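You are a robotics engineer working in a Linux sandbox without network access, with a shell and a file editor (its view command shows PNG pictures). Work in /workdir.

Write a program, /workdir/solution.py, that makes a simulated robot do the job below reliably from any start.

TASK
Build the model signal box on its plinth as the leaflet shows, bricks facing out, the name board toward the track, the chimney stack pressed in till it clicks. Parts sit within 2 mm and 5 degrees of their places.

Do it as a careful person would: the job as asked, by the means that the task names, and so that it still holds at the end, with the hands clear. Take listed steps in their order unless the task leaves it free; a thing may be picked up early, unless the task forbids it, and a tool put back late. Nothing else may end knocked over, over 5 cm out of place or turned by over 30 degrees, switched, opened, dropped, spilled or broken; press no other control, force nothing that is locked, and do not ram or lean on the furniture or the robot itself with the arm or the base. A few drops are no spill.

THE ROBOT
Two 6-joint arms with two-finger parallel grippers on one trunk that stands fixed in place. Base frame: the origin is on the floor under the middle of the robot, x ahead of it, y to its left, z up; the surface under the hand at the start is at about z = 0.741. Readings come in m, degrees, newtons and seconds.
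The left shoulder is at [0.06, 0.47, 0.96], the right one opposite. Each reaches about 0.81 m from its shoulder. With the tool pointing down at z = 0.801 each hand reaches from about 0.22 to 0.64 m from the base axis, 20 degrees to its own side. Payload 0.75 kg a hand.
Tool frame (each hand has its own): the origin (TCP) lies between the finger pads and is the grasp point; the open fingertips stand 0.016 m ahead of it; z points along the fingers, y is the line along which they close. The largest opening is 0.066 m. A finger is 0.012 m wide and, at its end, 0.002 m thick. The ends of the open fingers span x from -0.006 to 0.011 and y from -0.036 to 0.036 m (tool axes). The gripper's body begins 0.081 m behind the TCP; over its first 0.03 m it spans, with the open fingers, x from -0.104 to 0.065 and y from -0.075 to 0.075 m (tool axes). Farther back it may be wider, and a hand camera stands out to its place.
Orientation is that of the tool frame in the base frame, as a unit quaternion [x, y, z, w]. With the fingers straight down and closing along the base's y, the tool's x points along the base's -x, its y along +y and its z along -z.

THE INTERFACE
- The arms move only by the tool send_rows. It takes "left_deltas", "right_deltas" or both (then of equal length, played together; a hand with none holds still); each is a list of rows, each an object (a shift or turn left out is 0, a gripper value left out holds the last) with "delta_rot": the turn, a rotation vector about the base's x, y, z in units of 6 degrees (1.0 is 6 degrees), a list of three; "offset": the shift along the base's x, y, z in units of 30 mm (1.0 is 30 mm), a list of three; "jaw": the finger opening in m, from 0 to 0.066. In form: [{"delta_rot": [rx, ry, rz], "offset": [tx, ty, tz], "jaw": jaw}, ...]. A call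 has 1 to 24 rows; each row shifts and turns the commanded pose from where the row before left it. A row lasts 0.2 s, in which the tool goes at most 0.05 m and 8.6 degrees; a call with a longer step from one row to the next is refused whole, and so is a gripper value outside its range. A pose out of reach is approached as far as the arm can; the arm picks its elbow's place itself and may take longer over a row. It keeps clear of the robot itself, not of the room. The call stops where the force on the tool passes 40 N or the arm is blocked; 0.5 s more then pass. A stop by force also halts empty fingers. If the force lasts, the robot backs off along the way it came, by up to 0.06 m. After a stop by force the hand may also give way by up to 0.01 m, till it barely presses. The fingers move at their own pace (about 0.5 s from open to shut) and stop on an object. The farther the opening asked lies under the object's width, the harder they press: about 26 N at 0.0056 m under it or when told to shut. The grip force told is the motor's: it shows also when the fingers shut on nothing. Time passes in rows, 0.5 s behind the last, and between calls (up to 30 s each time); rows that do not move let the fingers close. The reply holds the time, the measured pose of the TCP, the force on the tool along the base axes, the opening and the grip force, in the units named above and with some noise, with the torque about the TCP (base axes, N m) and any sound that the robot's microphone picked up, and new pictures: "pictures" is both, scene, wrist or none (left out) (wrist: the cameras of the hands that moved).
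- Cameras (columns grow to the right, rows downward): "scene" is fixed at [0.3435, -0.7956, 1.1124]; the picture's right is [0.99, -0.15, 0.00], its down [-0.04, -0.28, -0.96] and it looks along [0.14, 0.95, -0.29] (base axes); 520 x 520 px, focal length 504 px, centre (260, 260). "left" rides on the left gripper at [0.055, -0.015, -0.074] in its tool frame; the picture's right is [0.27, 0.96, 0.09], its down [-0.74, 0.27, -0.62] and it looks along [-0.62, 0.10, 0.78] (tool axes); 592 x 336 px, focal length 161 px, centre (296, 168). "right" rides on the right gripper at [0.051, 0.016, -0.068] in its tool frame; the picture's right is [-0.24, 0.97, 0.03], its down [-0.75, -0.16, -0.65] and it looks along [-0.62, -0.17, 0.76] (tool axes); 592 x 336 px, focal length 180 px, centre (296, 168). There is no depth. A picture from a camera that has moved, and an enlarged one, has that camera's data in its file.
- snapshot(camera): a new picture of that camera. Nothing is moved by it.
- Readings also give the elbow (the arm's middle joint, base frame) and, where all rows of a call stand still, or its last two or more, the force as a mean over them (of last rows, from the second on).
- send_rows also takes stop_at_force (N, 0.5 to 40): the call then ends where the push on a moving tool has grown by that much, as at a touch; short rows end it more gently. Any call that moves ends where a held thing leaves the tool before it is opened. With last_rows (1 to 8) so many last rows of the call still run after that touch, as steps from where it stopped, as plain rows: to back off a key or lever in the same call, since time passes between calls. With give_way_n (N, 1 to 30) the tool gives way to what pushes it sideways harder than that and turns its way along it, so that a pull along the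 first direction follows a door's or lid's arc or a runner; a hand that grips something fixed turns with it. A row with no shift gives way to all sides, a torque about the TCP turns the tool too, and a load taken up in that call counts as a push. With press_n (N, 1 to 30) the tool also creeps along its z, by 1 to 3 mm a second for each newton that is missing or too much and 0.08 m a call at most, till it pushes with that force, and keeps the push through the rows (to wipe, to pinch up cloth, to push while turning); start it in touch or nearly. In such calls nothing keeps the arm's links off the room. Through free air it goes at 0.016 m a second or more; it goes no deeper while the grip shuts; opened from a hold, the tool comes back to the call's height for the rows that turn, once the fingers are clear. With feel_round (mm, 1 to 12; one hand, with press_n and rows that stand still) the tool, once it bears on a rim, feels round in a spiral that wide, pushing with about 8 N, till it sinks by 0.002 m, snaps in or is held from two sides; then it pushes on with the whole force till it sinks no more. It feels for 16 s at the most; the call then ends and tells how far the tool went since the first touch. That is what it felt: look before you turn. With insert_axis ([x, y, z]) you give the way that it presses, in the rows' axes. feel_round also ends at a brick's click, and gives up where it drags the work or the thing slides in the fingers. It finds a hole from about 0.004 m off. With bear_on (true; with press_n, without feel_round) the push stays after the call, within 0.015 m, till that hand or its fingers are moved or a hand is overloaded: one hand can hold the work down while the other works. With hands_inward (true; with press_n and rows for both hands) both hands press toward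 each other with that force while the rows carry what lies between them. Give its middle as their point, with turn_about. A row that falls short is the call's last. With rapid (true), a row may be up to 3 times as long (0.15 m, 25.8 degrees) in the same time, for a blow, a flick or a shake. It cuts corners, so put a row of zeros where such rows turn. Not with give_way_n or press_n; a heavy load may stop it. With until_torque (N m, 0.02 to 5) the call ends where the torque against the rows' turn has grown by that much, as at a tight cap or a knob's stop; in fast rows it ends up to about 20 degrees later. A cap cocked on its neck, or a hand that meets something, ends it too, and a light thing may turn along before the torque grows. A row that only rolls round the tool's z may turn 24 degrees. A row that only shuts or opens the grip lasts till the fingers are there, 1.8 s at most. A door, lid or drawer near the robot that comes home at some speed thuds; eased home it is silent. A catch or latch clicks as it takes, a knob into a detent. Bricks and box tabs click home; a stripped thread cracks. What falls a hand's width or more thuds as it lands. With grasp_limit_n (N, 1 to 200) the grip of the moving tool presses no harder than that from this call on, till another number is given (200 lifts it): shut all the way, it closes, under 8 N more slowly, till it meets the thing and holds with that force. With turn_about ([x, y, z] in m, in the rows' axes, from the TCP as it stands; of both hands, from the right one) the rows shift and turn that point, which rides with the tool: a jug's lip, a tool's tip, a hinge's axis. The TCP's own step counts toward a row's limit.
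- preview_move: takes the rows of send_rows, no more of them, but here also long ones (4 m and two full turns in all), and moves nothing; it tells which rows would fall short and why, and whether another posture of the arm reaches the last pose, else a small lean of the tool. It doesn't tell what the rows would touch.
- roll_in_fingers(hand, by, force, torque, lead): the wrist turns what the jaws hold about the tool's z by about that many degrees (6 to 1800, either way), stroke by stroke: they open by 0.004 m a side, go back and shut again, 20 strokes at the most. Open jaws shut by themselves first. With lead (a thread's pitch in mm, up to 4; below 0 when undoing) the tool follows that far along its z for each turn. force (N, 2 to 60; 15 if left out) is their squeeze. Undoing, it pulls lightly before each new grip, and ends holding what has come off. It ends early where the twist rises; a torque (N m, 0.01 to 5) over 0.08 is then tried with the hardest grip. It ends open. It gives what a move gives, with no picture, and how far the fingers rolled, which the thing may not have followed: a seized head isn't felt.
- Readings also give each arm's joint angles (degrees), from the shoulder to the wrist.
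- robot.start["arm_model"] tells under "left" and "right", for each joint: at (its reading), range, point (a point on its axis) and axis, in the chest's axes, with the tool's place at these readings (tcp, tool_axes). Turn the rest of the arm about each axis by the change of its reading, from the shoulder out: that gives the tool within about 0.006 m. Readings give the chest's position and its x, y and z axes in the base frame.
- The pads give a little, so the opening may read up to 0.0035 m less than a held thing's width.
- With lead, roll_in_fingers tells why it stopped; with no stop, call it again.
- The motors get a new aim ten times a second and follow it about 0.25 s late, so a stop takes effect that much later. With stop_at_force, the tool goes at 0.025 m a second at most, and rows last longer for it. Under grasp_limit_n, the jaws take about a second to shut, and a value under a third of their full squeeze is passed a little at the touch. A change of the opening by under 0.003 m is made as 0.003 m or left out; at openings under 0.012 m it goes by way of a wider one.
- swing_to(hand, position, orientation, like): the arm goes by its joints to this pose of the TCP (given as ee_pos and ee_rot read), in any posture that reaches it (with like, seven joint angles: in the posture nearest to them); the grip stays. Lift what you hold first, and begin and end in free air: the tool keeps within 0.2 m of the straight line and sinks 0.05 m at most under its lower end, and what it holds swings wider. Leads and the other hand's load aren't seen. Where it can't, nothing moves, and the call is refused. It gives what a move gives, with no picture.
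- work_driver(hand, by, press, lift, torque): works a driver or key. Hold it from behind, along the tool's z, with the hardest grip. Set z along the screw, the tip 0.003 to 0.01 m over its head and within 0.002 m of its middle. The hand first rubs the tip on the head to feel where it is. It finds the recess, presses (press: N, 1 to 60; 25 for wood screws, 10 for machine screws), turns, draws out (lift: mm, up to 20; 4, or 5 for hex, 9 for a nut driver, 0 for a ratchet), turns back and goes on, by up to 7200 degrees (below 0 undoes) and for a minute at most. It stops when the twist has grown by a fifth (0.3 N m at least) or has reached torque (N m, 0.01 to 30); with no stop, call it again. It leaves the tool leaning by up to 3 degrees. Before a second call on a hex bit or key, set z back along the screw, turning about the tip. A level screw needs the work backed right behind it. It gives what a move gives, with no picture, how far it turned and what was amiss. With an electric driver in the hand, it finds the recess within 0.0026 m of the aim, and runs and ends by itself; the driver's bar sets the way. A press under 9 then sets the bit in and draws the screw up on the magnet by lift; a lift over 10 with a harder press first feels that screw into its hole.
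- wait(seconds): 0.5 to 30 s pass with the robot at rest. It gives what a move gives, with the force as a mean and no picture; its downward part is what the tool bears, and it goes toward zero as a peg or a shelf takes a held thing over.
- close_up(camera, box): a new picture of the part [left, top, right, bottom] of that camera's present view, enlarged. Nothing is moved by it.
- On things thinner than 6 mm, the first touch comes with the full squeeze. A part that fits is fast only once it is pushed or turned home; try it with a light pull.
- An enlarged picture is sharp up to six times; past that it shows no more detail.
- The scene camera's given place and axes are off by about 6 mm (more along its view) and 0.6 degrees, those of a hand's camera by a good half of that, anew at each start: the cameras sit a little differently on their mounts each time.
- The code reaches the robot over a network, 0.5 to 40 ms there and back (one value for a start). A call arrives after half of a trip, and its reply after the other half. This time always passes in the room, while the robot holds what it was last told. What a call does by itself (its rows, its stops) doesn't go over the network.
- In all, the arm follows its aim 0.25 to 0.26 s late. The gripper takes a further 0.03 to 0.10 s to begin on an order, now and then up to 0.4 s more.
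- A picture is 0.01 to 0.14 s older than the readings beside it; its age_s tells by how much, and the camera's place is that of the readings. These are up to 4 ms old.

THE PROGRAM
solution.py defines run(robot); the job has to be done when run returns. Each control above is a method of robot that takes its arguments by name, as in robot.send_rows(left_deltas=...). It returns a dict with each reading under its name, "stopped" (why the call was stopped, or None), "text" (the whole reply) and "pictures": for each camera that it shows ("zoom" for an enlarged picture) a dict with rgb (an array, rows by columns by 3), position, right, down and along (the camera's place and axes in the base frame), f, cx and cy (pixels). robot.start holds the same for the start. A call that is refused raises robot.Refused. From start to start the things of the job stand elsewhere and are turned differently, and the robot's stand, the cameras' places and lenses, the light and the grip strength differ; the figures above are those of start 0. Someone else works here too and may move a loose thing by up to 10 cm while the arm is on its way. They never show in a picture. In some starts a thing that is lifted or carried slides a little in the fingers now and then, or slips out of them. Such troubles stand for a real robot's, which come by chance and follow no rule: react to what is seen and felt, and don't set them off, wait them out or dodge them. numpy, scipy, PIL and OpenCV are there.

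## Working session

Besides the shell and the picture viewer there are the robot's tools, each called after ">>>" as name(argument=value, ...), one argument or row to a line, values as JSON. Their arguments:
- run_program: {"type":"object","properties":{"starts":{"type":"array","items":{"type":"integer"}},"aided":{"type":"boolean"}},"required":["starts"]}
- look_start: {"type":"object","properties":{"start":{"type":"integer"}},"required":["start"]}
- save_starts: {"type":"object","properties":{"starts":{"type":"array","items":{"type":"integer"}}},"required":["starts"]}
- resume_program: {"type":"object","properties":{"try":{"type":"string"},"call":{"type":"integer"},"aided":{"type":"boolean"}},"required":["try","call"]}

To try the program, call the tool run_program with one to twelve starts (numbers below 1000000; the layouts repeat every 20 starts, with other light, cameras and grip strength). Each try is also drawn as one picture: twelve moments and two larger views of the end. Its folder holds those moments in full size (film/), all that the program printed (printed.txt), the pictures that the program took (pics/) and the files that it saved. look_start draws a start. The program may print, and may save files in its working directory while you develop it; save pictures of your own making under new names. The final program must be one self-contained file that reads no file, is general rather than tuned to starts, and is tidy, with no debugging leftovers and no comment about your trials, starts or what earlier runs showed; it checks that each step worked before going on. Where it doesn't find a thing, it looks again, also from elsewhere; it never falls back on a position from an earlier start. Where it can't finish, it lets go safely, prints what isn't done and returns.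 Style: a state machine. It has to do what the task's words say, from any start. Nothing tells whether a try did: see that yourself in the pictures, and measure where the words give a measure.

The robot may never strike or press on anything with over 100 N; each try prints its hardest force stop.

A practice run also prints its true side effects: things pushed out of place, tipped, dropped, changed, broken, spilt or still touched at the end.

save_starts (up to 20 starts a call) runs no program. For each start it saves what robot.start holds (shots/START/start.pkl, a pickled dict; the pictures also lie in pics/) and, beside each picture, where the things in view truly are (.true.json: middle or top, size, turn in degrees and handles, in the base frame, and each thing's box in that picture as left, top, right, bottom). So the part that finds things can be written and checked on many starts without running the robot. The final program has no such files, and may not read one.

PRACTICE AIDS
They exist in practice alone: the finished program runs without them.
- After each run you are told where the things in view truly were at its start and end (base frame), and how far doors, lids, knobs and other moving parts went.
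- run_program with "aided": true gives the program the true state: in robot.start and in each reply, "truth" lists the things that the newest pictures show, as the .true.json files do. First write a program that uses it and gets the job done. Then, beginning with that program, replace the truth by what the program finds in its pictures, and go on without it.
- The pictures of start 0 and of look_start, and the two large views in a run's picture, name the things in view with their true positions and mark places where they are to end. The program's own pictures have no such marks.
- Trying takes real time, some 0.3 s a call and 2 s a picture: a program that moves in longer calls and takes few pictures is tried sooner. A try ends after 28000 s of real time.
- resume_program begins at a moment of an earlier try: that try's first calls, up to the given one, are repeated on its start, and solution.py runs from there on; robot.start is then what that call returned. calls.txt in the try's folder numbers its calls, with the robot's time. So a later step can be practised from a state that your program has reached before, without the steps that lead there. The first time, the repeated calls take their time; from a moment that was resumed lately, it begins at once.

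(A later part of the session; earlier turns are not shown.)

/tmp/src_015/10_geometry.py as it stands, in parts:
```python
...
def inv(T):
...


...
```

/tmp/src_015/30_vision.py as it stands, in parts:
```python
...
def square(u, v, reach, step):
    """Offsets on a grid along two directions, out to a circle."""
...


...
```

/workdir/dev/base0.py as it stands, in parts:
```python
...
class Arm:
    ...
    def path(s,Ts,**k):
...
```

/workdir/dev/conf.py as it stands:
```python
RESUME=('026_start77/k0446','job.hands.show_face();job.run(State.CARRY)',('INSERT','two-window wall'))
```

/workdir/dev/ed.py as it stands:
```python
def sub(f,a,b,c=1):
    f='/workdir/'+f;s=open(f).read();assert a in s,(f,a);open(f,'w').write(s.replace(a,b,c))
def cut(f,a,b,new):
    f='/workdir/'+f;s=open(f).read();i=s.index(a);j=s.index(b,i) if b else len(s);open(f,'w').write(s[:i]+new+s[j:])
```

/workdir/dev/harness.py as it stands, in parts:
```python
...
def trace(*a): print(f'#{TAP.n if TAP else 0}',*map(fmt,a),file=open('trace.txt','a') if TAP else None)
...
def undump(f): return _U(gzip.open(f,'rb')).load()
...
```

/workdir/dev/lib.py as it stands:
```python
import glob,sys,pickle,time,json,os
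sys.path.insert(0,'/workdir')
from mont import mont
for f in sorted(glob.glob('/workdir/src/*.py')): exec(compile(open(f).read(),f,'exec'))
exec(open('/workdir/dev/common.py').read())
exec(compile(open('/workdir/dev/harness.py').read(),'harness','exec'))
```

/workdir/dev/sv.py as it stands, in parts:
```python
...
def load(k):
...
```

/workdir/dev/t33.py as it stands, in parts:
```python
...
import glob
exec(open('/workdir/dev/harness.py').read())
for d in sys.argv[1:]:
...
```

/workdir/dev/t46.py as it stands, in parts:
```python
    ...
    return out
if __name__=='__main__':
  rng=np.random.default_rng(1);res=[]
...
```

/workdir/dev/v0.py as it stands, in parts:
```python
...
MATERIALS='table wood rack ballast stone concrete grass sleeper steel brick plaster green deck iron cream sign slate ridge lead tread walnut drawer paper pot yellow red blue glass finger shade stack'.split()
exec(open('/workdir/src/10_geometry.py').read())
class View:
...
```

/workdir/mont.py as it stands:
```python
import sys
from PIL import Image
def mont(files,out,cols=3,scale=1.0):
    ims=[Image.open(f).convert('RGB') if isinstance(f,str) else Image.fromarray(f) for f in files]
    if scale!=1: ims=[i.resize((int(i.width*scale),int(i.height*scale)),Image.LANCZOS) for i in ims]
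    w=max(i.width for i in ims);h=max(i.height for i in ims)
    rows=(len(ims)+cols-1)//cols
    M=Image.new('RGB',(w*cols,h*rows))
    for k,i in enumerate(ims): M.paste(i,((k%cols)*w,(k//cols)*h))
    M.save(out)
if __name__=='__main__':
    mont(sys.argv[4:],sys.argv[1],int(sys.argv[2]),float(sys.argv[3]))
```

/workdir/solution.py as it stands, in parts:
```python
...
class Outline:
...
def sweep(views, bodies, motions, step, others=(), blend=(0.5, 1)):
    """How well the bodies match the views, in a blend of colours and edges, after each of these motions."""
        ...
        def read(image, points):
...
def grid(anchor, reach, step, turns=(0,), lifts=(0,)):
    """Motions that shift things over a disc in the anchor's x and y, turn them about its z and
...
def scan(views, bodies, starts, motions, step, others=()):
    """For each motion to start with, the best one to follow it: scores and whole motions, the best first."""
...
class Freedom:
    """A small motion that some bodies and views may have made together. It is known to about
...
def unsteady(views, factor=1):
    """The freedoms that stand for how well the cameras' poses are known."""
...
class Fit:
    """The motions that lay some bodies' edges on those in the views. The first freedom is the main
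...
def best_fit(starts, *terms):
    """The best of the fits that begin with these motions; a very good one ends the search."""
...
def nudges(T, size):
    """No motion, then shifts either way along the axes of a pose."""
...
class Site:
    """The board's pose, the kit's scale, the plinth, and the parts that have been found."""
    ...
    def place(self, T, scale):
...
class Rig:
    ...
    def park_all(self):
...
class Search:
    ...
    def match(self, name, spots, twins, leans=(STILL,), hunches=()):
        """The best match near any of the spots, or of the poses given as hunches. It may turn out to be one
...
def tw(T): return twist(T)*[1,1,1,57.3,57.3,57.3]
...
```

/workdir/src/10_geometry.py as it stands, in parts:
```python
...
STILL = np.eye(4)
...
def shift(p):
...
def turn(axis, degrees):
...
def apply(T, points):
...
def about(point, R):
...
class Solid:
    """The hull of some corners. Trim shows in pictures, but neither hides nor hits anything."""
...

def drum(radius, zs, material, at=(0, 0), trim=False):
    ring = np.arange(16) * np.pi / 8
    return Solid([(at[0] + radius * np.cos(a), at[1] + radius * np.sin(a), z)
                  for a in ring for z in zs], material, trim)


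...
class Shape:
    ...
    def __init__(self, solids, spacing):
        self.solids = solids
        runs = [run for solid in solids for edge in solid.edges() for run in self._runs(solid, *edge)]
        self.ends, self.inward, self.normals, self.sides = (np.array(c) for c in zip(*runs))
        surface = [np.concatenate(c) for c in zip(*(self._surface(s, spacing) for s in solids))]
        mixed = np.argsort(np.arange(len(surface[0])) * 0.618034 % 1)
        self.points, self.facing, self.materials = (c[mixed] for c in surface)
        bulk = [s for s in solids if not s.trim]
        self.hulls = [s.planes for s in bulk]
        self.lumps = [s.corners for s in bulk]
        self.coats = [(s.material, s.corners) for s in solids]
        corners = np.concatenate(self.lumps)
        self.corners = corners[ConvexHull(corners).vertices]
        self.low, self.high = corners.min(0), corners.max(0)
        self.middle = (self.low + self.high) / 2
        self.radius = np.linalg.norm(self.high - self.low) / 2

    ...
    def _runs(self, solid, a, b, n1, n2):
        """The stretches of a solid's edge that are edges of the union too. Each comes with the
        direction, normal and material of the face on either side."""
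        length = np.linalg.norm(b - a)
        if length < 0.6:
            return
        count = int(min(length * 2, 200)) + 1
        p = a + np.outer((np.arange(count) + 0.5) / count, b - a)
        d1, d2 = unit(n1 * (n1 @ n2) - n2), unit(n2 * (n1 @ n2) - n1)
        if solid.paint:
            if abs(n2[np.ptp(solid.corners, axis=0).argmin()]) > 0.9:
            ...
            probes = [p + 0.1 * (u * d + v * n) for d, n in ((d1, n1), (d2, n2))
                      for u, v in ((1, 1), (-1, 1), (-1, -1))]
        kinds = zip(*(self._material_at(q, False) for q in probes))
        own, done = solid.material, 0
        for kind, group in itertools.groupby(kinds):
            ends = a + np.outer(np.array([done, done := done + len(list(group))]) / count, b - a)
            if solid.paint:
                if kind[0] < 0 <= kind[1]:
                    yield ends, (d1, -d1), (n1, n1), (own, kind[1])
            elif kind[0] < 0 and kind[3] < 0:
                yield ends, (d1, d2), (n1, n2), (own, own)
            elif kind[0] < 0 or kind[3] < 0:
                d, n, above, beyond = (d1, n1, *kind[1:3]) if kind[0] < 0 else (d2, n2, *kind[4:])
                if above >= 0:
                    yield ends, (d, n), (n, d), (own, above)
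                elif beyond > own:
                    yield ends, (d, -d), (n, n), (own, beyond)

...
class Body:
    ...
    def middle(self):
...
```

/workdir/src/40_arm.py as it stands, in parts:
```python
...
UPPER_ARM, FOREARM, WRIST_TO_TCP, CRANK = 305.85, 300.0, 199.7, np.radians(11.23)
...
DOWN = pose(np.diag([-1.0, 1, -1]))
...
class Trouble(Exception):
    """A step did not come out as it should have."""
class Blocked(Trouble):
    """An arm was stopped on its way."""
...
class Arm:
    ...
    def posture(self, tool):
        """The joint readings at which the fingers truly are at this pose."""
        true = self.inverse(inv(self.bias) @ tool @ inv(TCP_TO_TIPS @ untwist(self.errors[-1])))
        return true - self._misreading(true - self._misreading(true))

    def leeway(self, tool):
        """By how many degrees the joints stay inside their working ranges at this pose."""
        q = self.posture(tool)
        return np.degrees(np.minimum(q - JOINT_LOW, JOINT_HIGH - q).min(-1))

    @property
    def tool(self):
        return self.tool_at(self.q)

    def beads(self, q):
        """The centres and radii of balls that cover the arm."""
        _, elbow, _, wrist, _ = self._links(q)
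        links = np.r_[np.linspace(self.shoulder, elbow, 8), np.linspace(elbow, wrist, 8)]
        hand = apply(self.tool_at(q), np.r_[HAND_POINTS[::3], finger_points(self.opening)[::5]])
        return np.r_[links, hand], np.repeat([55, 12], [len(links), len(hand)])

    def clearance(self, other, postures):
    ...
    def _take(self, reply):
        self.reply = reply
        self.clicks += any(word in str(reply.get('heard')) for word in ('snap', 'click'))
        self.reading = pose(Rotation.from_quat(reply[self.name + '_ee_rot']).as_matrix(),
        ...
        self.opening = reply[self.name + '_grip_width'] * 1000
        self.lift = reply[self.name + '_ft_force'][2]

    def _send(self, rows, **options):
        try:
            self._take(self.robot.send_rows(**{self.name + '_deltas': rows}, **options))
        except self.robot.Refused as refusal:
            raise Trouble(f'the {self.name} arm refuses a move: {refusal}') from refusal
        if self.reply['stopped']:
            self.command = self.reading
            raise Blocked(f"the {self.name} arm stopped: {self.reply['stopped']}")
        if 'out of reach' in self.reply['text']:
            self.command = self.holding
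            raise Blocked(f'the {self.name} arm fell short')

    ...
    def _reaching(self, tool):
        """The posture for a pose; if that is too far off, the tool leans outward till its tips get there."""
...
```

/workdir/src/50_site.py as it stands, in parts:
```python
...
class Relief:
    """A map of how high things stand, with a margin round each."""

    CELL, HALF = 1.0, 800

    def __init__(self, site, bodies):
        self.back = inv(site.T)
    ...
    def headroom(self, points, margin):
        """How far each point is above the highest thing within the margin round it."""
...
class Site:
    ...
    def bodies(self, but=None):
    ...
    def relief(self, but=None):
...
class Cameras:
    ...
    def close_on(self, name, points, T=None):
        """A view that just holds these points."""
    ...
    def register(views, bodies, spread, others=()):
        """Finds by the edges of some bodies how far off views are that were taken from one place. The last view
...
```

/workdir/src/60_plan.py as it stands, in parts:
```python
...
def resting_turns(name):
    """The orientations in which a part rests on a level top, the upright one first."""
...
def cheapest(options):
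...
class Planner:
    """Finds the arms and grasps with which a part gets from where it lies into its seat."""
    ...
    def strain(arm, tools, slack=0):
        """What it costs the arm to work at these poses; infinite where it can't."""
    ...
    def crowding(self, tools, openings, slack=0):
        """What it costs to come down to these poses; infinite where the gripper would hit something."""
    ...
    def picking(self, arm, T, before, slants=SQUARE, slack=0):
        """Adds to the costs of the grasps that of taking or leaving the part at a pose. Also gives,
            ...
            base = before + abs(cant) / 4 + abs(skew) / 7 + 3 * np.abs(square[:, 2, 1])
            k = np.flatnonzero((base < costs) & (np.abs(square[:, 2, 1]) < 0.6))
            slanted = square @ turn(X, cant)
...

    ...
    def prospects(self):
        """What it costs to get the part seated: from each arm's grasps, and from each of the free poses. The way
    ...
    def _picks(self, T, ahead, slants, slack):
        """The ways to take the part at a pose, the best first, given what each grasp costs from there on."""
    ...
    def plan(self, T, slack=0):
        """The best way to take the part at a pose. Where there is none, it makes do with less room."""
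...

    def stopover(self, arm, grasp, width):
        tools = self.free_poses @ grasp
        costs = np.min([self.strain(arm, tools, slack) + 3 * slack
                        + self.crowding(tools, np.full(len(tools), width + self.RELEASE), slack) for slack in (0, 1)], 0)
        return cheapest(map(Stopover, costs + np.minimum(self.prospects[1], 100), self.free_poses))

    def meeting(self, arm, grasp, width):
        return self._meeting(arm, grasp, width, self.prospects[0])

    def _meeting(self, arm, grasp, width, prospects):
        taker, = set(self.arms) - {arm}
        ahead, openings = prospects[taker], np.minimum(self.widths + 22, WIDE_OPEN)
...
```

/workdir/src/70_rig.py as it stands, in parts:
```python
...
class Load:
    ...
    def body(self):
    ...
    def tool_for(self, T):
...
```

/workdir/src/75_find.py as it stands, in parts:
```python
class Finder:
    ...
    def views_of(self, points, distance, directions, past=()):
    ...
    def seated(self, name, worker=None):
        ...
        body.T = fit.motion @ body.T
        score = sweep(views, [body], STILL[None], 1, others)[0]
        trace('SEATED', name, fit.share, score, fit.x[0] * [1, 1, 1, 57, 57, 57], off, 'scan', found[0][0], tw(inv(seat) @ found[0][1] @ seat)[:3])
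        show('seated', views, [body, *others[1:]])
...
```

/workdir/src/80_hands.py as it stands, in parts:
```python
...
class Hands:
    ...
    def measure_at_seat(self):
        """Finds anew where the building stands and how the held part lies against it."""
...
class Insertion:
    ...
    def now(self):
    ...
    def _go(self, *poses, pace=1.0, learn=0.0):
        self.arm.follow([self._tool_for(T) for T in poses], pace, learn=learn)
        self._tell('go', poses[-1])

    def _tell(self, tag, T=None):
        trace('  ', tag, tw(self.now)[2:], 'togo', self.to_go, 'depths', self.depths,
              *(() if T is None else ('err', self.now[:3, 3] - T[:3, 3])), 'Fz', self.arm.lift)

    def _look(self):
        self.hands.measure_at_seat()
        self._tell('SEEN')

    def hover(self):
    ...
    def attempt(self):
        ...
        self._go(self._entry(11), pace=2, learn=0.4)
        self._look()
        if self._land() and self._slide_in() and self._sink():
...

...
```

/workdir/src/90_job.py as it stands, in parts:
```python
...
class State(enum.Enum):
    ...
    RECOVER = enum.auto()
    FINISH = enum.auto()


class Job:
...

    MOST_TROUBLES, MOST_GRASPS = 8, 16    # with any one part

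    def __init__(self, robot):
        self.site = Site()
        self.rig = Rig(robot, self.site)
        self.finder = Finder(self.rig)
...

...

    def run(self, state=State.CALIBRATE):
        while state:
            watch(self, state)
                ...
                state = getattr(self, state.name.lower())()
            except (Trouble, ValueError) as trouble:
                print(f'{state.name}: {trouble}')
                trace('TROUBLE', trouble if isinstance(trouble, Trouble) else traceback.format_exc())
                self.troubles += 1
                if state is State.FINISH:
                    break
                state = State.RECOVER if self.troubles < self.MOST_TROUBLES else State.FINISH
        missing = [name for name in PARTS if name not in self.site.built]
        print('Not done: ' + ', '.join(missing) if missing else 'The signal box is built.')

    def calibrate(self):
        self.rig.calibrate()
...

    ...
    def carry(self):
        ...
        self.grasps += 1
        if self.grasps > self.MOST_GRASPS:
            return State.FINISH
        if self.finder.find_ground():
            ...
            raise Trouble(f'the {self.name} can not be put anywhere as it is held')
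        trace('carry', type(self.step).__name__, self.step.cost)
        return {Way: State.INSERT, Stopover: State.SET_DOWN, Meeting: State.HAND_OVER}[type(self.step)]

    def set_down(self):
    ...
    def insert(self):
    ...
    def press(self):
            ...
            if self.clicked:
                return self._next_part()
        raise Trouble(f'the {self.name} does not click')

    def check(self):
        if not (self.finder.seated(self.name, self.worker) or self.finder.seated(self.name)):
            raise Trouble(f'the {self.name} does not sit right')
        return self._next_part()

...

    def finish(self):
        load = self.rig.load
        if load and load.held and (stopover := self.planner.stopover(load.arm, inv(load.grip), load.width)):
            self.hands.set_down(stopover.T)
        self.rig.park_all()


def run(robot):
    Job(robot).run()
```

```bash
cd /workdir/dev; cat > t49.py <<'E'
from lib import *
n=sys.argv[2]
for f in sorted(glob.glob(f'../runs/{sys.argv[1]}/k*INSPECT.pkl'))[::-1]:
    job,_=undump(f)
    if job.name==n: break
site=job.site;P=Planner(site,job.rig.arms.values(),n)
print(len(P.grasps),np.unique(P.widths.round(),return_counts=True),len(P.free_poses))
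for r in resting_turns(n):
    F=[T for T in P.free_poses if abs(T[2,:3]@r[2,:3]-1)<1e-3][:5]
    for T in F:
        pk=P._picks(T,dict.fromkeys(P.arms,P.costs),P.ASKEW,0);p=P.plan(T)
        print(r[2,:3].round(2),len(pk),pk and round(pk[0].cost,1),{round(q.width) for q in pk},p and round(p.cost,1))
E
export OMP_NUM_THREADS=1; timeout 570 python t49.py 031_start61 roof
```

```text
892 (array([36., 53.]), array([ 28, 864])) 360
[0. 0. 1.] 209 0.2 {53} 3.4
[0. 0. 1.] 17 5.4 {53} 12.0
[0. 0. 1.] 178 1.6 {53} 3.6
[0. 0. 1.] 207 0.1 {53} 3.6
[0. 0. 1.] 6 11.0 {53} 16.6
[-0.09 -0.   -1.  ] 119 1.2 {36, 53} 13.0
[-0.09 -0.   -1.  ] 216 0.7 {36, 53} 15.8
[-0.09 -0.   -1.  ] 293 0.3 {36, 53} 13.3
[-0.09 -0.   -1.  ] 176 0.5 {36, 53} 13.2
[-0.09 -0.   -1.  ] 248 0.1 {36, 53} 13.7
[ 0.    0.63 -0.78] 0 [] set() None
[ 0.    0.63 -0.78] 0 [] set() None
[ 0.    0.63 -0.78] 0 [] set() None
[ 0.    0.63 -0.78] 0 [] set() None
[ 0.    0.63 -0.78] 0 [] set() None
```

```bash
cd /workdir; cat > /tmp/e.py <<'E'
import sys;sys.path.insert(0,'/workdir/dev')
from ed import *
f='src/60_plan.py'
sub(f,"(np.abs(square[:, 2, 1]) < 0.6))","(np.abs(square[:, 2, 1]) < 0.6 + 0.2 * slack))")
E
python /tmp/e.py; cd dev; export OMP_NUM_THREADS=1; timeout 570 python t49.py 031_start61 roof | tail -5; for n in cabin floor stairs; do timeout 200 python t49.py 031_start61 $n | awk '{printf "%s ", $NF} END {print ""}'; done
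```

```text
[ 0.    0.63 -0.78] 0 [] set() 23.7
[ 0.    0.63 -0.78] 0 [] set() 21.7
[ 0.    0.63 -0.78] 0 [] set() 18.5
[ 0.    0.63 -0.78] 0 [] set() 25.2
[ 0.    0.63 -0.78] 0 [] set() 24.2
360 2.4 9.8 2.6 2.4 3.6 12.5 9.3 15.8 10.7 6.5 16.1 16.0 11.2 12.9 31.1 14.7 16.6 17.3 14.5 13.3 
360 3.9 14.4 3.7 4.3 3.1 16.0 17.7 18.9 13.9 18.7 
360 8.3 1.4 1.3 6.1 9.5 21.1 18.0 30.3 15.4 15.0 15.4 17.2 11.4 17.9 14.2 7.9 8.8 17.7 12.2 8.4 
```

```bash
cd /workdir; cat > /tmp/e.py <<'E'
import sys;sys.path.insert(0,'/workdir/dev')
from ed import *
f='src/60_plan.py'
sub(f,'''    def stopover(self, arm, grasp, width):
        tools = self.free_poses @ grasp
        costs = np.min([self.strain(arm, tools, slack) + 3 * slack
                        + self.crowding(tools, np.full(len(tools), width + self.RELEASE), slack) for slack in (0, 1)], 0)
        return cheapest(map(Stopover, costs + np.minimum(self.prospects[1], 100), self.free_poses))
''','''    def stopover(self, arm, grasp, width):
        """The best place to leave it. At worst it is let go, with the fingers straight down, as it touches the board."""
        anyhow = np.array([turn(Z, 20 * k) @ DOWN @ inv(grasp) for k in range(len(self.free_poses))])
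        anyhow[:, :3, 3] += apply(self.free_poses - anyhow, self.shape.middle[None])[:, 0]
        anyhow[:, 2, 3] += self.site.T[2, 3] - apply(anyhow, self.shape.corners)[..., 2].min(1)
        poses = np.r_[self.free_poses, anyhow]
        tools, ahead = poses @ grasp, np.r_[np.minimum(self.prospects[1], 100), np.full(len(anyhow), 200)]
        costs = np.min([self.strain(arm, tools, slack) + 3 * slack
                        + self.crowding(tools, np.full(len(tools), width + self.RELEASE), slack) for slack in (0, 1)], 0)
        return cheapest(map(Stopover, costs + ahead, poses))
''')
f='src/90_job.py'
sub(f,"    FINISH = enum.auto()\n","    GIVE_UP = enum.auto()\n    FINISH = enum.auto()\n")
sub(f,"MOST_TROUBLES, MOST_GRASPS = 8, 16","MOST_TROUBLES, MOST_GRASPS = 12, 20")
sub(f,"        self.site = Site()\n","        self.mishaps = Trouble, robot.Refused, ValueError\n        self.site = Site()\n")
sub(f,"except (Trouble, ValueError) as trouble:","except self.mishaps as trouble:")
sub(f,'''                self.troubles += 1
                if state is State.FINISH:
                    break
                state = State.RECOVER if self.troubles < self.MOST_TROUBLES else State.FINISH
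''','''                state = self._after_trouble(state)
''')
sub(f,'''    def calibrate(self):''','''    def _after_trouble(self, state):
        self.troubles += 1
        if state in (State.GIVE_UP, State.FINISH):
            return State.FINISH if state is State.GIVE_UP else None
        return State.RECOVER if self.troubles < self.MOST_TROUBLES else State.GIVE_UP

    def _next_part(self):
        print(f'The {self.name} is in place.')
        self.site.built.append(self.name)
        self.troubles = self.grasps = 0
        return State.SURVEY if self.name else State.FINISH

    # The states

    def calibrate(self):''')
sub(f,'''        return self._next_part()

    def _next_part(self):
        self.site.built.append(self.name)
        self.troubles = self.grasps = 0
        return State.SURVEY if self.name else State.FINISH
''','''        return self._next_part()
''')
sub(f,"""MOST_GRASPS:
            return State.FINISH""","""MOST_GRASPS:
            return State.GIVE_UP""")
sub(f,'''    def finish(self):
        load''','''    def give_up(self):
        load''')
sub(f,'''            self.hands.set_down(stopover.T)
        self.rig.park_all()''','''            self.hands.set_down(stopover.T)
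        return State.FINISH

    def finish(self):
        self.rig.park_all()''')
sub(f,"print(f'The {self.name} is in place.')","print(f'In place: {self.name}')")
f='src/40_arm.py'
sub(f,'''        try:
            self._take(self.robot.send_rows(**{self.name + '_deltas': rows}, **options))
        except self.robot.Refused as refusal:
            raise Trouble(f'the {self.name} arm refuses a move: {refusal}') from refusal
        if self.reply['stopped']:
            self.command = self.reading
            raise Blocked(f"the {self.name} arm stopped: {self.reply['stopped']}")
        if 'out of reach' in self.reply['text']:''','''        reply = self.robot.send_rows(**{self.name + '_deltas': rows}, **options)
        self._take(reply)
        if reply['stopped']:
            self.command = self.reading
            raise Blocked(f"the {self.name} arm stopped: {reply['stopped']}")
        if 'out of reach' in reply['text']:''')
sub(f,"        self.reply = reply\n","        self.reply = reply  # dev\n")
sub(f,"_ft_force'][2]\n","_ft_force'][2]  # dev\n")
sub('src/10_geometry.py','''def drum(radius, zs, material, at=(0, 0), trim=False):
    ring = np.arange(16) * np.pi / 8
    return Solid([(at[0] + radius * np.cos(a), at[1] + radius * np.sin(a), z)
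                  for a in ring for z in zs], material, trim)''','''def drum(radius, zs, material):
    ring = np.arange(16) * np.pi / 8
    return Solid([(radius * np.cos(a), radius * np.sin(a), z) for a in ring for z in zs], material)''')
sub('src/75_find.py',"score = sweep(views, [body], STILL[None], 1, others)[0]\n","score = sweep(views, [body], STILL[None], 1, others)[0]  # dev\n")
f='src/80_hands.py'
sub(f,'''    def _tell(self, tag, T=None):
        trace('  ', tag, tw(self.now)[2:], 'togo', self.to_go, 'depths', self.depths,
              *(() if T is None else ('err', self.now[:3, 3] - T[:3, 3])), 'Fz', self.arm.lift)

''','')
sub(f,"self._tell(","tell(self, ",2)
open('dev/harness.py','a').write('''
def tell(self, tag, T=None):
    trace('  ', tag, tw(self.now)[2:], 'togo', self.to_go, 'depths', self.depths,
          *(() if T is None else ('err', self.now[:3, 3] - T[:3, 3])), 'Fz', self.arm.lift)
''')
E
python /tmp/e.py; grep -n "Blocked" src/*.py; cat > dev/final.py <<'E'
import glob,re,ast,collections,builtins
t=''.join(open(f).read() for f in sorted(glob.glob('/workdir/src/*.py')))
t=''.join(l for l in t.splitlines(True) if not re.match(r'\s+(trace|show|watch|tell)\(',l) and not l.rstrip().endswith('# dev'))
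t=t.replace("def run(self, state=State.CALIBRATE):\n","def run(self):\n        state = State.CALIBRATE\n")
t=t.replace("    def _look(self):\n        self.hands.measure_at_seat()\n\n","").replace("self._look()","self.hands.measure_at_seat()")
open('/workdir/solution.py','w').write(t)
tree=ast.parse(t);words=collections.Counter(re.findall(r'\w+',t))
print('once:',sorted({n for x in ast.walk(tree) for n in [getattr(x,'name',None) or (x.id if isinstance(x,ast.Name) and isinstance(x.ctx,ast.Store) else x.attr if isinstance(x,ast.Attribute) and isinstance(x.ctx,ast.Store) else None)] if n and words[n]==1}))
loads={x.attr for x in ast.walk(tree) if isinstance(x,ast.Attribute) and isinstance(x.ctx,ast.Load)}|{x.id for x in ast.walk(tree) if isinstance(x,ast.Name) and isinstance(x.ctx,ast.Load)}
print('never loaded:',sorted({x.attr for x in ast.walk(tree) if isinstance(x,ast.Attribute)}-loads),sorted({x.name for x in ast.walk(tree) if isinstance(x,(ast.FunctionDef,ast.ClassDef))}-loads))
for fn in ast.walk(tree):
    if isinstance(fn,ast.FunctionDef):
        st={x.id for x in ast.walk(fn) if isinstance(x,ast.Name) and isinstance(x.ctx,ast.Store)}|{a.arg for a in fn.args.args}
        ld={x.id for x in ast.walk(fn) if isinstance(x,ast.Name) and isinstance(x.ctx,ast.Load)}
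        if u:=st-ld-{'_'}: print('unused in',fn.name,u)
G={'__name__':'__main__'};exec(compile(t,'s','exec'),G)
import symtable
def walk(s):
    for y in s.get_symbols():
        if y.is_global() and y.get_name() not in G and not hasattr(builtins,y.get_name()): print('UNDEFINED',y.get_name())
    for c in s.get_children(): walk(c)
walk(symtable.symtable(t,'s','exec'))
print(t.count('\n'),'lines; long:',sum(len(l)>120 for l in t.split('\n')))
E
python dev/final.py; awk 'length>120 {print NR": "$0}' solution.py
```

```text
src/40_arm.py:64:class Blocked(Trouble):
src/40_arm.py:201:            raise Blocked(f"the {self.name} arm stopped: {reply['stopped']}")
src/40_arm.py:204:            raise Blocked(f'the {self.name} arm fell short')
src/40_arm.py:254:            raise Blocked(f'the {self.name} arm did not get where it was sent')
once: ['__lt__', 'carry', 'check', 'finish', 'give_up', 'insert', 'inward', 'recover']
never loaded: ['inward'] ['__init__', '__lt__', 'carry', 'check', 'finish', 'give_up', 'insert', 'recover']
UNDEFINED tone
UNDEFINED side
UNDEFINED name
UNDEFINED x
UNDEFINED z
UNDEFINED y
UNDEFINED roll
UNDEFINED sideways
UNDEFINED forward
2671 lines; long: 20
950:         upper = np.arctan2(np.hypot(x, y), z) - np.arccos((UPPER_ARM ** 2 + far ** 2 - FOREARM ** 2) / (2 * UPPER_ARM * far))
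1003:         return min((cdist(own, theirs) - radii[:, None] - their_radii).min() for own, radii in map(self.beads, postures))
1058:         postures = self.posture(np.array([about(tool[:3, 3], turn(axis, lean)) @ tool for lean in np.arange(0, 40, 0.5)]))
1267:         fit = self.register([wide, self.close_on(name, apply(bodies[0].T, bodies[0].shape.corners), wide.T)], bodies, spread)
1537:         leaving = {arm: np.array([self.picking(arm, T, 0 * self.costs)[0] for T in self.free_poses]) for arm in self.arms}
1582:         """The best place to leave it. At worst it is let go, with the fingers straight down, as it touches the board."""
1589:                         + self.crowding(tools, np.full(len(tools), width + self.RELEASE), slack) for slack in (0, 1)], 0)
1721:             if relief.headroom(swept, 25).min() > 25 and swept[..., 2].min() > self.site.T[2, 3] + self.LOOSE_HEIGHT + 20:
1731:         return nearest > self.NEAREST and lowest > self.site.T[2, 3] + self.LOOSE_HEIGHT + 20 and self.room_at(arm, tool, relief)
1795:         found = scan([view], [site.board, site.plinth], grid(site.T, 0, 1, range(-30, 31, 4)), grid(site.T, 240, 12), 12)
1926:             rating = np.maximum(rating, sum(cv2.filter2D(likeness[..., k], -1, kernel[..., k]) for k in range(len(self.LEVELS))))
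1940:         best = [view for view in ranked if view.camera != 'scene'][:4] + [view for view in ranked if view.camera == 'scene'][:1]
2044:         return [view for centre in centres for view in self.views_of(centre + corners, 300, sides @ self.site.T[:3, :3].T)]
2115:             found = scan([view], bodies[:1], grid(anchor, 0, 1, range(-36, 37, 12)), grid(anchor, 110, 3, range(-6, 6, 2)),
2140:         return [self.cameras.close_on(worker.name, points), *(self.cameras.close_on(name, wider) for name in self.rig.onlookers)]
2158:         fit = Fit(views, site.building, others, [Freedom(site.building, anchor, self.SLIDING), *plays, *unsteady(views)],
2181:         found = scan(views, [body], grid(seat, 0, 1, lifts=lifts[::6]), grid(seat, reach, 1, lifts=lifts[:6]), 1, others)
2224:         """Shuts the fingers on a part at that pose among them and tells whether they have it; if not, they open again."""
2304:             tool = load.tool_for(frontal @ turn(X, a) @ turn(Y, b) @ turn(Z, roll) @ turn(X, 90) @ shift(-load.shape.middle))
2354:         fit = best_fit(nudges(body.T, 2), [view], [body], [], [Freedom([body], shift(body.middle), np.repeat((2, 0.3), 3))])
```

```bash
cd /workdir; cat > /tmp/e.py <<'E'
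import sys;sys.path.insert(0,'/workdir/dev')
from ed import *
f='src/40_arm.py'
sub(f,'''class Blocked(Trouble):
    """An arm was stopped on its way."""


''','')
sub(f,"raise Blocked(","raise Trouble(",3)
sub(f,"""        upper = np.arctan2(np.hypot(x, y), z) - np.arccos((UPPER_ARM ** 2 + far ** 2 - FOREARM ** 2) / (2 * UPPER_ARM * far))
""","""        raised = np.arccos((UPPER_ARM ** 2 + far ** 2 - FOREARM ** 2) / (2 * UPPER_ARM * far))
        upper = np.arctan2(np.hypot(x, y), z) - raised
""")
sub(f,"""        return min((cdist(own, theirs) - radii[:, None] - their_radii).min() for own, radii in map(self.beads, postures))
""","""        return min((cdist(own, theirs) - radii[:, None] - their_radii).min()
                   for own, radii in map(self.beads, postures))
""")
sub(f,"""        postures = self.posture(np.array([about(tool[:3, 3], turn(axis, lean)) @ tool for lean in np.arange(0, 40, 0.5)]))
""","""        postures = self.posture([about(tool[:3, 3], turn(axis, lean)) for lean in np.arange(0, 40, 0.5)] @ tool)
""")
f='src/10_geometry.py'
sub(f,"self.ends, self.inward, self.normals","self.ends, self.normals")
sub(f,"""Each comes with the
        direction, normal and material""","""Each comes with the
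        normal and the material""")
sub(f,"yield ends, (d1, -d1), ","yield ends, ");sub(f,"yield ends, (d1, d2), ","yield ends, ");sub(f,"yield ends, (d, n), ","yield ends, ");sub(f,"yield ends, (d, -d), ","yield ends, ")
f='src/50_site.py'
sub(f,"""        fit = self.register([wide, self.close_on(name, apply(bodies[0].T, bodies[0].shape.corners), wide.T)], bodies, spread)
""","""        close = self.close_on(name, apply(bodies[0].T, bodies[0].shape.corners), wide.T)
        fit = self.register([wide, close], bodies, spread)
""")
sub(f,"    CELL, HALF = 1.0, 800\n","    HALF = 800    # of the map's width, in cells of a millimetre\n")
sub(f,'''    """A map of how high things stand, with a margin round each."""''','''    """A map of how high things stand. It rises behind the board, for the leaflet, and beside it, for other things."""''')
f='src/60_plan.py'
sub(f,"""        leaving = {arm: np.array([self.picking(arm, T, 0 * self.costs)[0] for T in self.free_poses]) for arm in self.arms}
""","""        leaving = {arm: np.array([self.picking(arm, T, 0 * self.costs)[0] for T in self.free_poses])
                   for arm in self.arms}
""")
sub(f,"At worst it is let go, with the fingers straight down, as it touches the board.","At worst it is let go, however it hangs, as it touches the board.")
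sub(f,"""        costs = np.min([self.strain(arm, tools, slack) + 3 * slack
                        + self.crowding(tools, np.full(len(tools), width + self.RELEASE), slack) for slack in (0, 1)], 0)
""","""        openings = np.full(len(tools), width + self.RELEASE)
        costs = np.min([self.strain(arm, tools, slack) + self.crowding(tools, openings, slack) + 3 * slack
                        for slack in (0, 1)], 0)
""")
f='src/70_rig.py'
sub(f,"""            if relief.headroom(swept, 25).min() > 25 and swept[..., 2].min() > self.site.T[2, 3] + self.LOOSE_HEIGHT + 20:
""","""            if relief.headroom(swept, 25).min() > 25 and swept[..., 2].min() > self.clear_level:
""")
sub(f,"lowest > self.site.T[2, 3] + self.LOOSE_HEIGHT + 20 and","lowest > self.clear_level and")
sub(f,'''    @property
    def onlookers(self):''','''    @property
    def clear_level(self):
        """The height above which no loose part is in the way."""
        return self.site.T[2, 3] + self.LOOSE_HEIGHT + 20

    @property
    def onlookers(self):''')
sub(f,"""        found = scan([view], [site.board, site.plinth], grid(site.T, 0, 1, range(-30, 31, 4)), grid(site.T, 240, 12), 12)
""","""        turns = grid(site.T, 0, 1, range(-30, 31, 4))
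        found = scan([view], [site.board, site.plinth], turns, grid(site.T, 240, 12), 12)
""")
f='src/72_search.py'
sub(f,"""            rating = np.maximum(rating, sum(cv2.filter2D(likeness[..., k], -1, kernel[..., k]) for k in range(len(self.LEVELS))))
""","""            layers = [cv2.filter2D(likeness[..., k], -1, kernel[..., k]) for k in range(len(self.LEVELS))]
            rating = np.maximum(rating, sum(layers))
""")
sub(f,"""        best = [view for view in ranked if view.camera != 'scene'][:4] + [view for view in ranked if view.camera == 'scene'][:1]
""","""        best = [view for view in ranked if view.camera != 'scene'][:4]
        best += [view for view in ranked if view.camera == 'scene'][:1]
""")
f='src/75_find.py'
sub(f,"""        return [view for centre in centres for view in self.views_of(centre + corners, 300, sides @ self.site.T[:3, :3].T)]
""","""        directions = sides @ self.site.T[:3, :3].T
        return [view for centre in centres for view in self.views_of(centre + corners, 300, directions)]
""")
sub(f,"""            found = scan([view], bodies[:1], grid(anchor, 0, 1, range(-36, 37, 12)), grid(anchor, 110, 3, range(-6, 6, 2)),
                         3, [*bodies, *others])
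""","""            found = scan([view], bodies[:1], grid(anchor, 0, 1, range(-36, 37, 12)),
                         grid(anchor, 110, 3, range(-6, 6, 2)), 3, [*bodies, *others])
""")
sub(f,"""        return [self.cameras.close_on(worker.name, points), *(self.cameras.close_on(name, wider) for name in self.rig.onlookers)]
""","""        return [self.cameras.close_on(worker.name, points),
                *(self.cameras.close_on(name, wider) for name in self.rig.onlookers)]
""")
sub(f,"""        fit = Fit(views, site.building, others, [Freedom(site.building, anchor, self.SLIDING), *plays, *unsteady(views)],
                  (8, 5, 3, 2))
""","""        freedoms = [Freedom(site.building, anchor, self.SLIDING), *plays, *unsteady(views)]
        fit = Fit(views, site.building, others, freedoms, (8, 5, 3, 2))
""")
sub(f,"""        found = scan(views, [body], grid(seat, 0, 1, lifts=lifts[::6]), grid(seat, reach, 1, lifts=lifts[:6]), 1, others)
""","""        starts, motions = grid(seat, 0, 1, lifts=lifts[::6]), grid(seat, reach, 1, lifts=lifts[:6])
        found = scan(views, [body], starts, motions, 1, others)
""")
f='src/80_hands.py'
sub(f,"and tells whether they have it; if not, they open again.","and tells whether they have it; if not, they open.")
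sub(f,"""            tool = load.tool_for(frontal @ turn(X, a) @ turn(Y, b) @ turn(Z, roll) @ turn(X, 90) @ shift(-load.shape.middle))
""","""            shown = frontal @ turn(X, a) @ turn(Y, b) @ turn(Z, roll) @ turn(X, 90)
            tool = load.tool_for(shown @ shift(-load.shape.middle))
""")
sub(f,"""        fit = best_fit(nudges(body.T, 2), [view], [body], [], [Freedom([body], shift(body.middle), np.repeat((2, 0.3), 3))])
""","""        freedom = Freedom([body], shift(body.middle), np.repeat((2, 0.3), 3))
        fit = best_fit(nudges(body.T, 2), [view], [body], [], [freedom])
""")
E
python /tmp/e.py; python dev/final.py | grep -v UNDEF; cd dev; cat > t50.py <<'E'
from lib import *
for f in sorted(glob.glob('../runs/031_start61/k*CARRY.pkl'))[1::4]:
    job,_=undump(f);site=job.site;l=job.rig.load;P=Planner(site,job.rig.arms.values(),l.name)
    s=P.stopover(l.arm,inv(l.grip),l.width)
    import lib;c=lib.cheapest;lib.cheapest=lambda o:c(x for x in o if x.cost>200);a=P.stopover(l.arm,inv(l.grip),l.width);lib.cheapest=c
    print(l.name,s and round(s.cost,1),round(a.cost,1),apply(inv(site.board.T)@a.T,P.shape.corners).min(0),P.relief.headroom(apply(a.T,P.shape.corners),0).min(),l.arm._reaching(l.arm.tool)-l.arm.q)
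E
OMP_NUM_THREADS=1 python t50.py; sed -n '/^class Job/,$p' ../solution.py | head -75
```

```text
once: ['__lt__', 'carry', 'check', 'finish', 'give_up', 'insert', 'recover']
never loaded: [] ['__init__', '__lt__', 'carry', 'check', 'finish', 'give_up', 'insert', 'recover']
2685 lines; long: 0
two-window wall 200.1 200.1 [-182.38 -110.53    0.01] 10.149623654767424 [-0. -0. -0.  0. -0.  0.]
floor 9.5 200.1 [-196.57 -121.32    0.02] -0.3777111768722534 [-0. -0. -0.  0. -0.  0.]
lever frame 7.5 200.1 [234.73 -56.29  -0.1 ] -0.4967479705810547 [-0.  0. -0.  0.  0.  0.]
class Job:
    """The state machine. Each state is a method that does its step and names the next state."""

    MOST_TROUBLES, MOST_GRASPS = 12, 20    # with any one part

    def __init__(self, robot):
        self.mishaps = Trouble, robot.Refused, ValueError
        self.site = Site()
        self.rig = Rig(robot, self.site)
        self.finder = Finder(self.rig)
        self.hands = Hands(self.rig, self.finder)
        self.planner = self.step = self.worker = None
        self.troubles = self.grasps = 0

    @property
    def name(self):
        """The part whose turn it is."""
        return next((name for name in PARTS if name not in self.site.built), None)

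    @property
    def clicked(self):
        return any(arm.clicks for arm in self.rig.arms.values())

    def run(self):
        state = State.CALIBRATE
        while state:
            try:
                state = getattr(self, state.name.lower())()
            except self.mishaps as trouble:
                print(f'{state.name}: {trouble}')
                state = self._after_trouble(state)
        missing = [name for name in PARTS if name not in self.site.built]
        print('Not done: ' + ', '.join(missing) if missing else 'The signal box is built.')

    def _after_trouble(self, state):
        self.troubles += 1
        if state in (State.GIVE_UP, State.FINISH):
            return State.FINISH if state is State.GIVE_UP else None
        return State.RECOVER if self.troubles < self.MOST_TROUBLES else State.GIVE_UP

    def _next_part(self):
        print(f'In place: {self.name}')
        self.site.built.append(self.name)
        self.troubles = self.grasps = 0
        return State.SURVEY if self.name else State.FINISH

    # The states

    def calibrate(self):
        self.rig.calibrate()
        self.finder.survey(PARTS)
        return State.SURVEY

    def survey(self):
        self.finder.take_stock()
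        self.finder.survey([self.name])
        if self.name not in self.site.parts:
            self.troubles += 2
            raise Trouble(f'the {self.name} is nowhere to be seen')
        return State.INSPECT

    def inspect(self):
        self.finder.inspect(self.name)
        self.planner = Planner(self.site, self.rig.arms.values(), self.name)
        self.step = self.planner.plan(self.site.parts[self.name].T)
        if not self.step:
            raise Trouble(f'neither hand can take the {self.name}')
        return State.PICK

    def pick(self):
        fallen = self.name in WALLS and self.site.parts[self.name].T[2, 1] > 0.5
        self.hands.pick(self.name, self.step, self.troubles % 2 == 0)
        if fallen:
            self.hands.show_face()
        return State.CARRY
```

```bash
cd /workdir; cp solution.py dev/solution_final1.py; grep -n "trace\|show(\|# dev\|open(" solution.py
```

```text
(no output)
```

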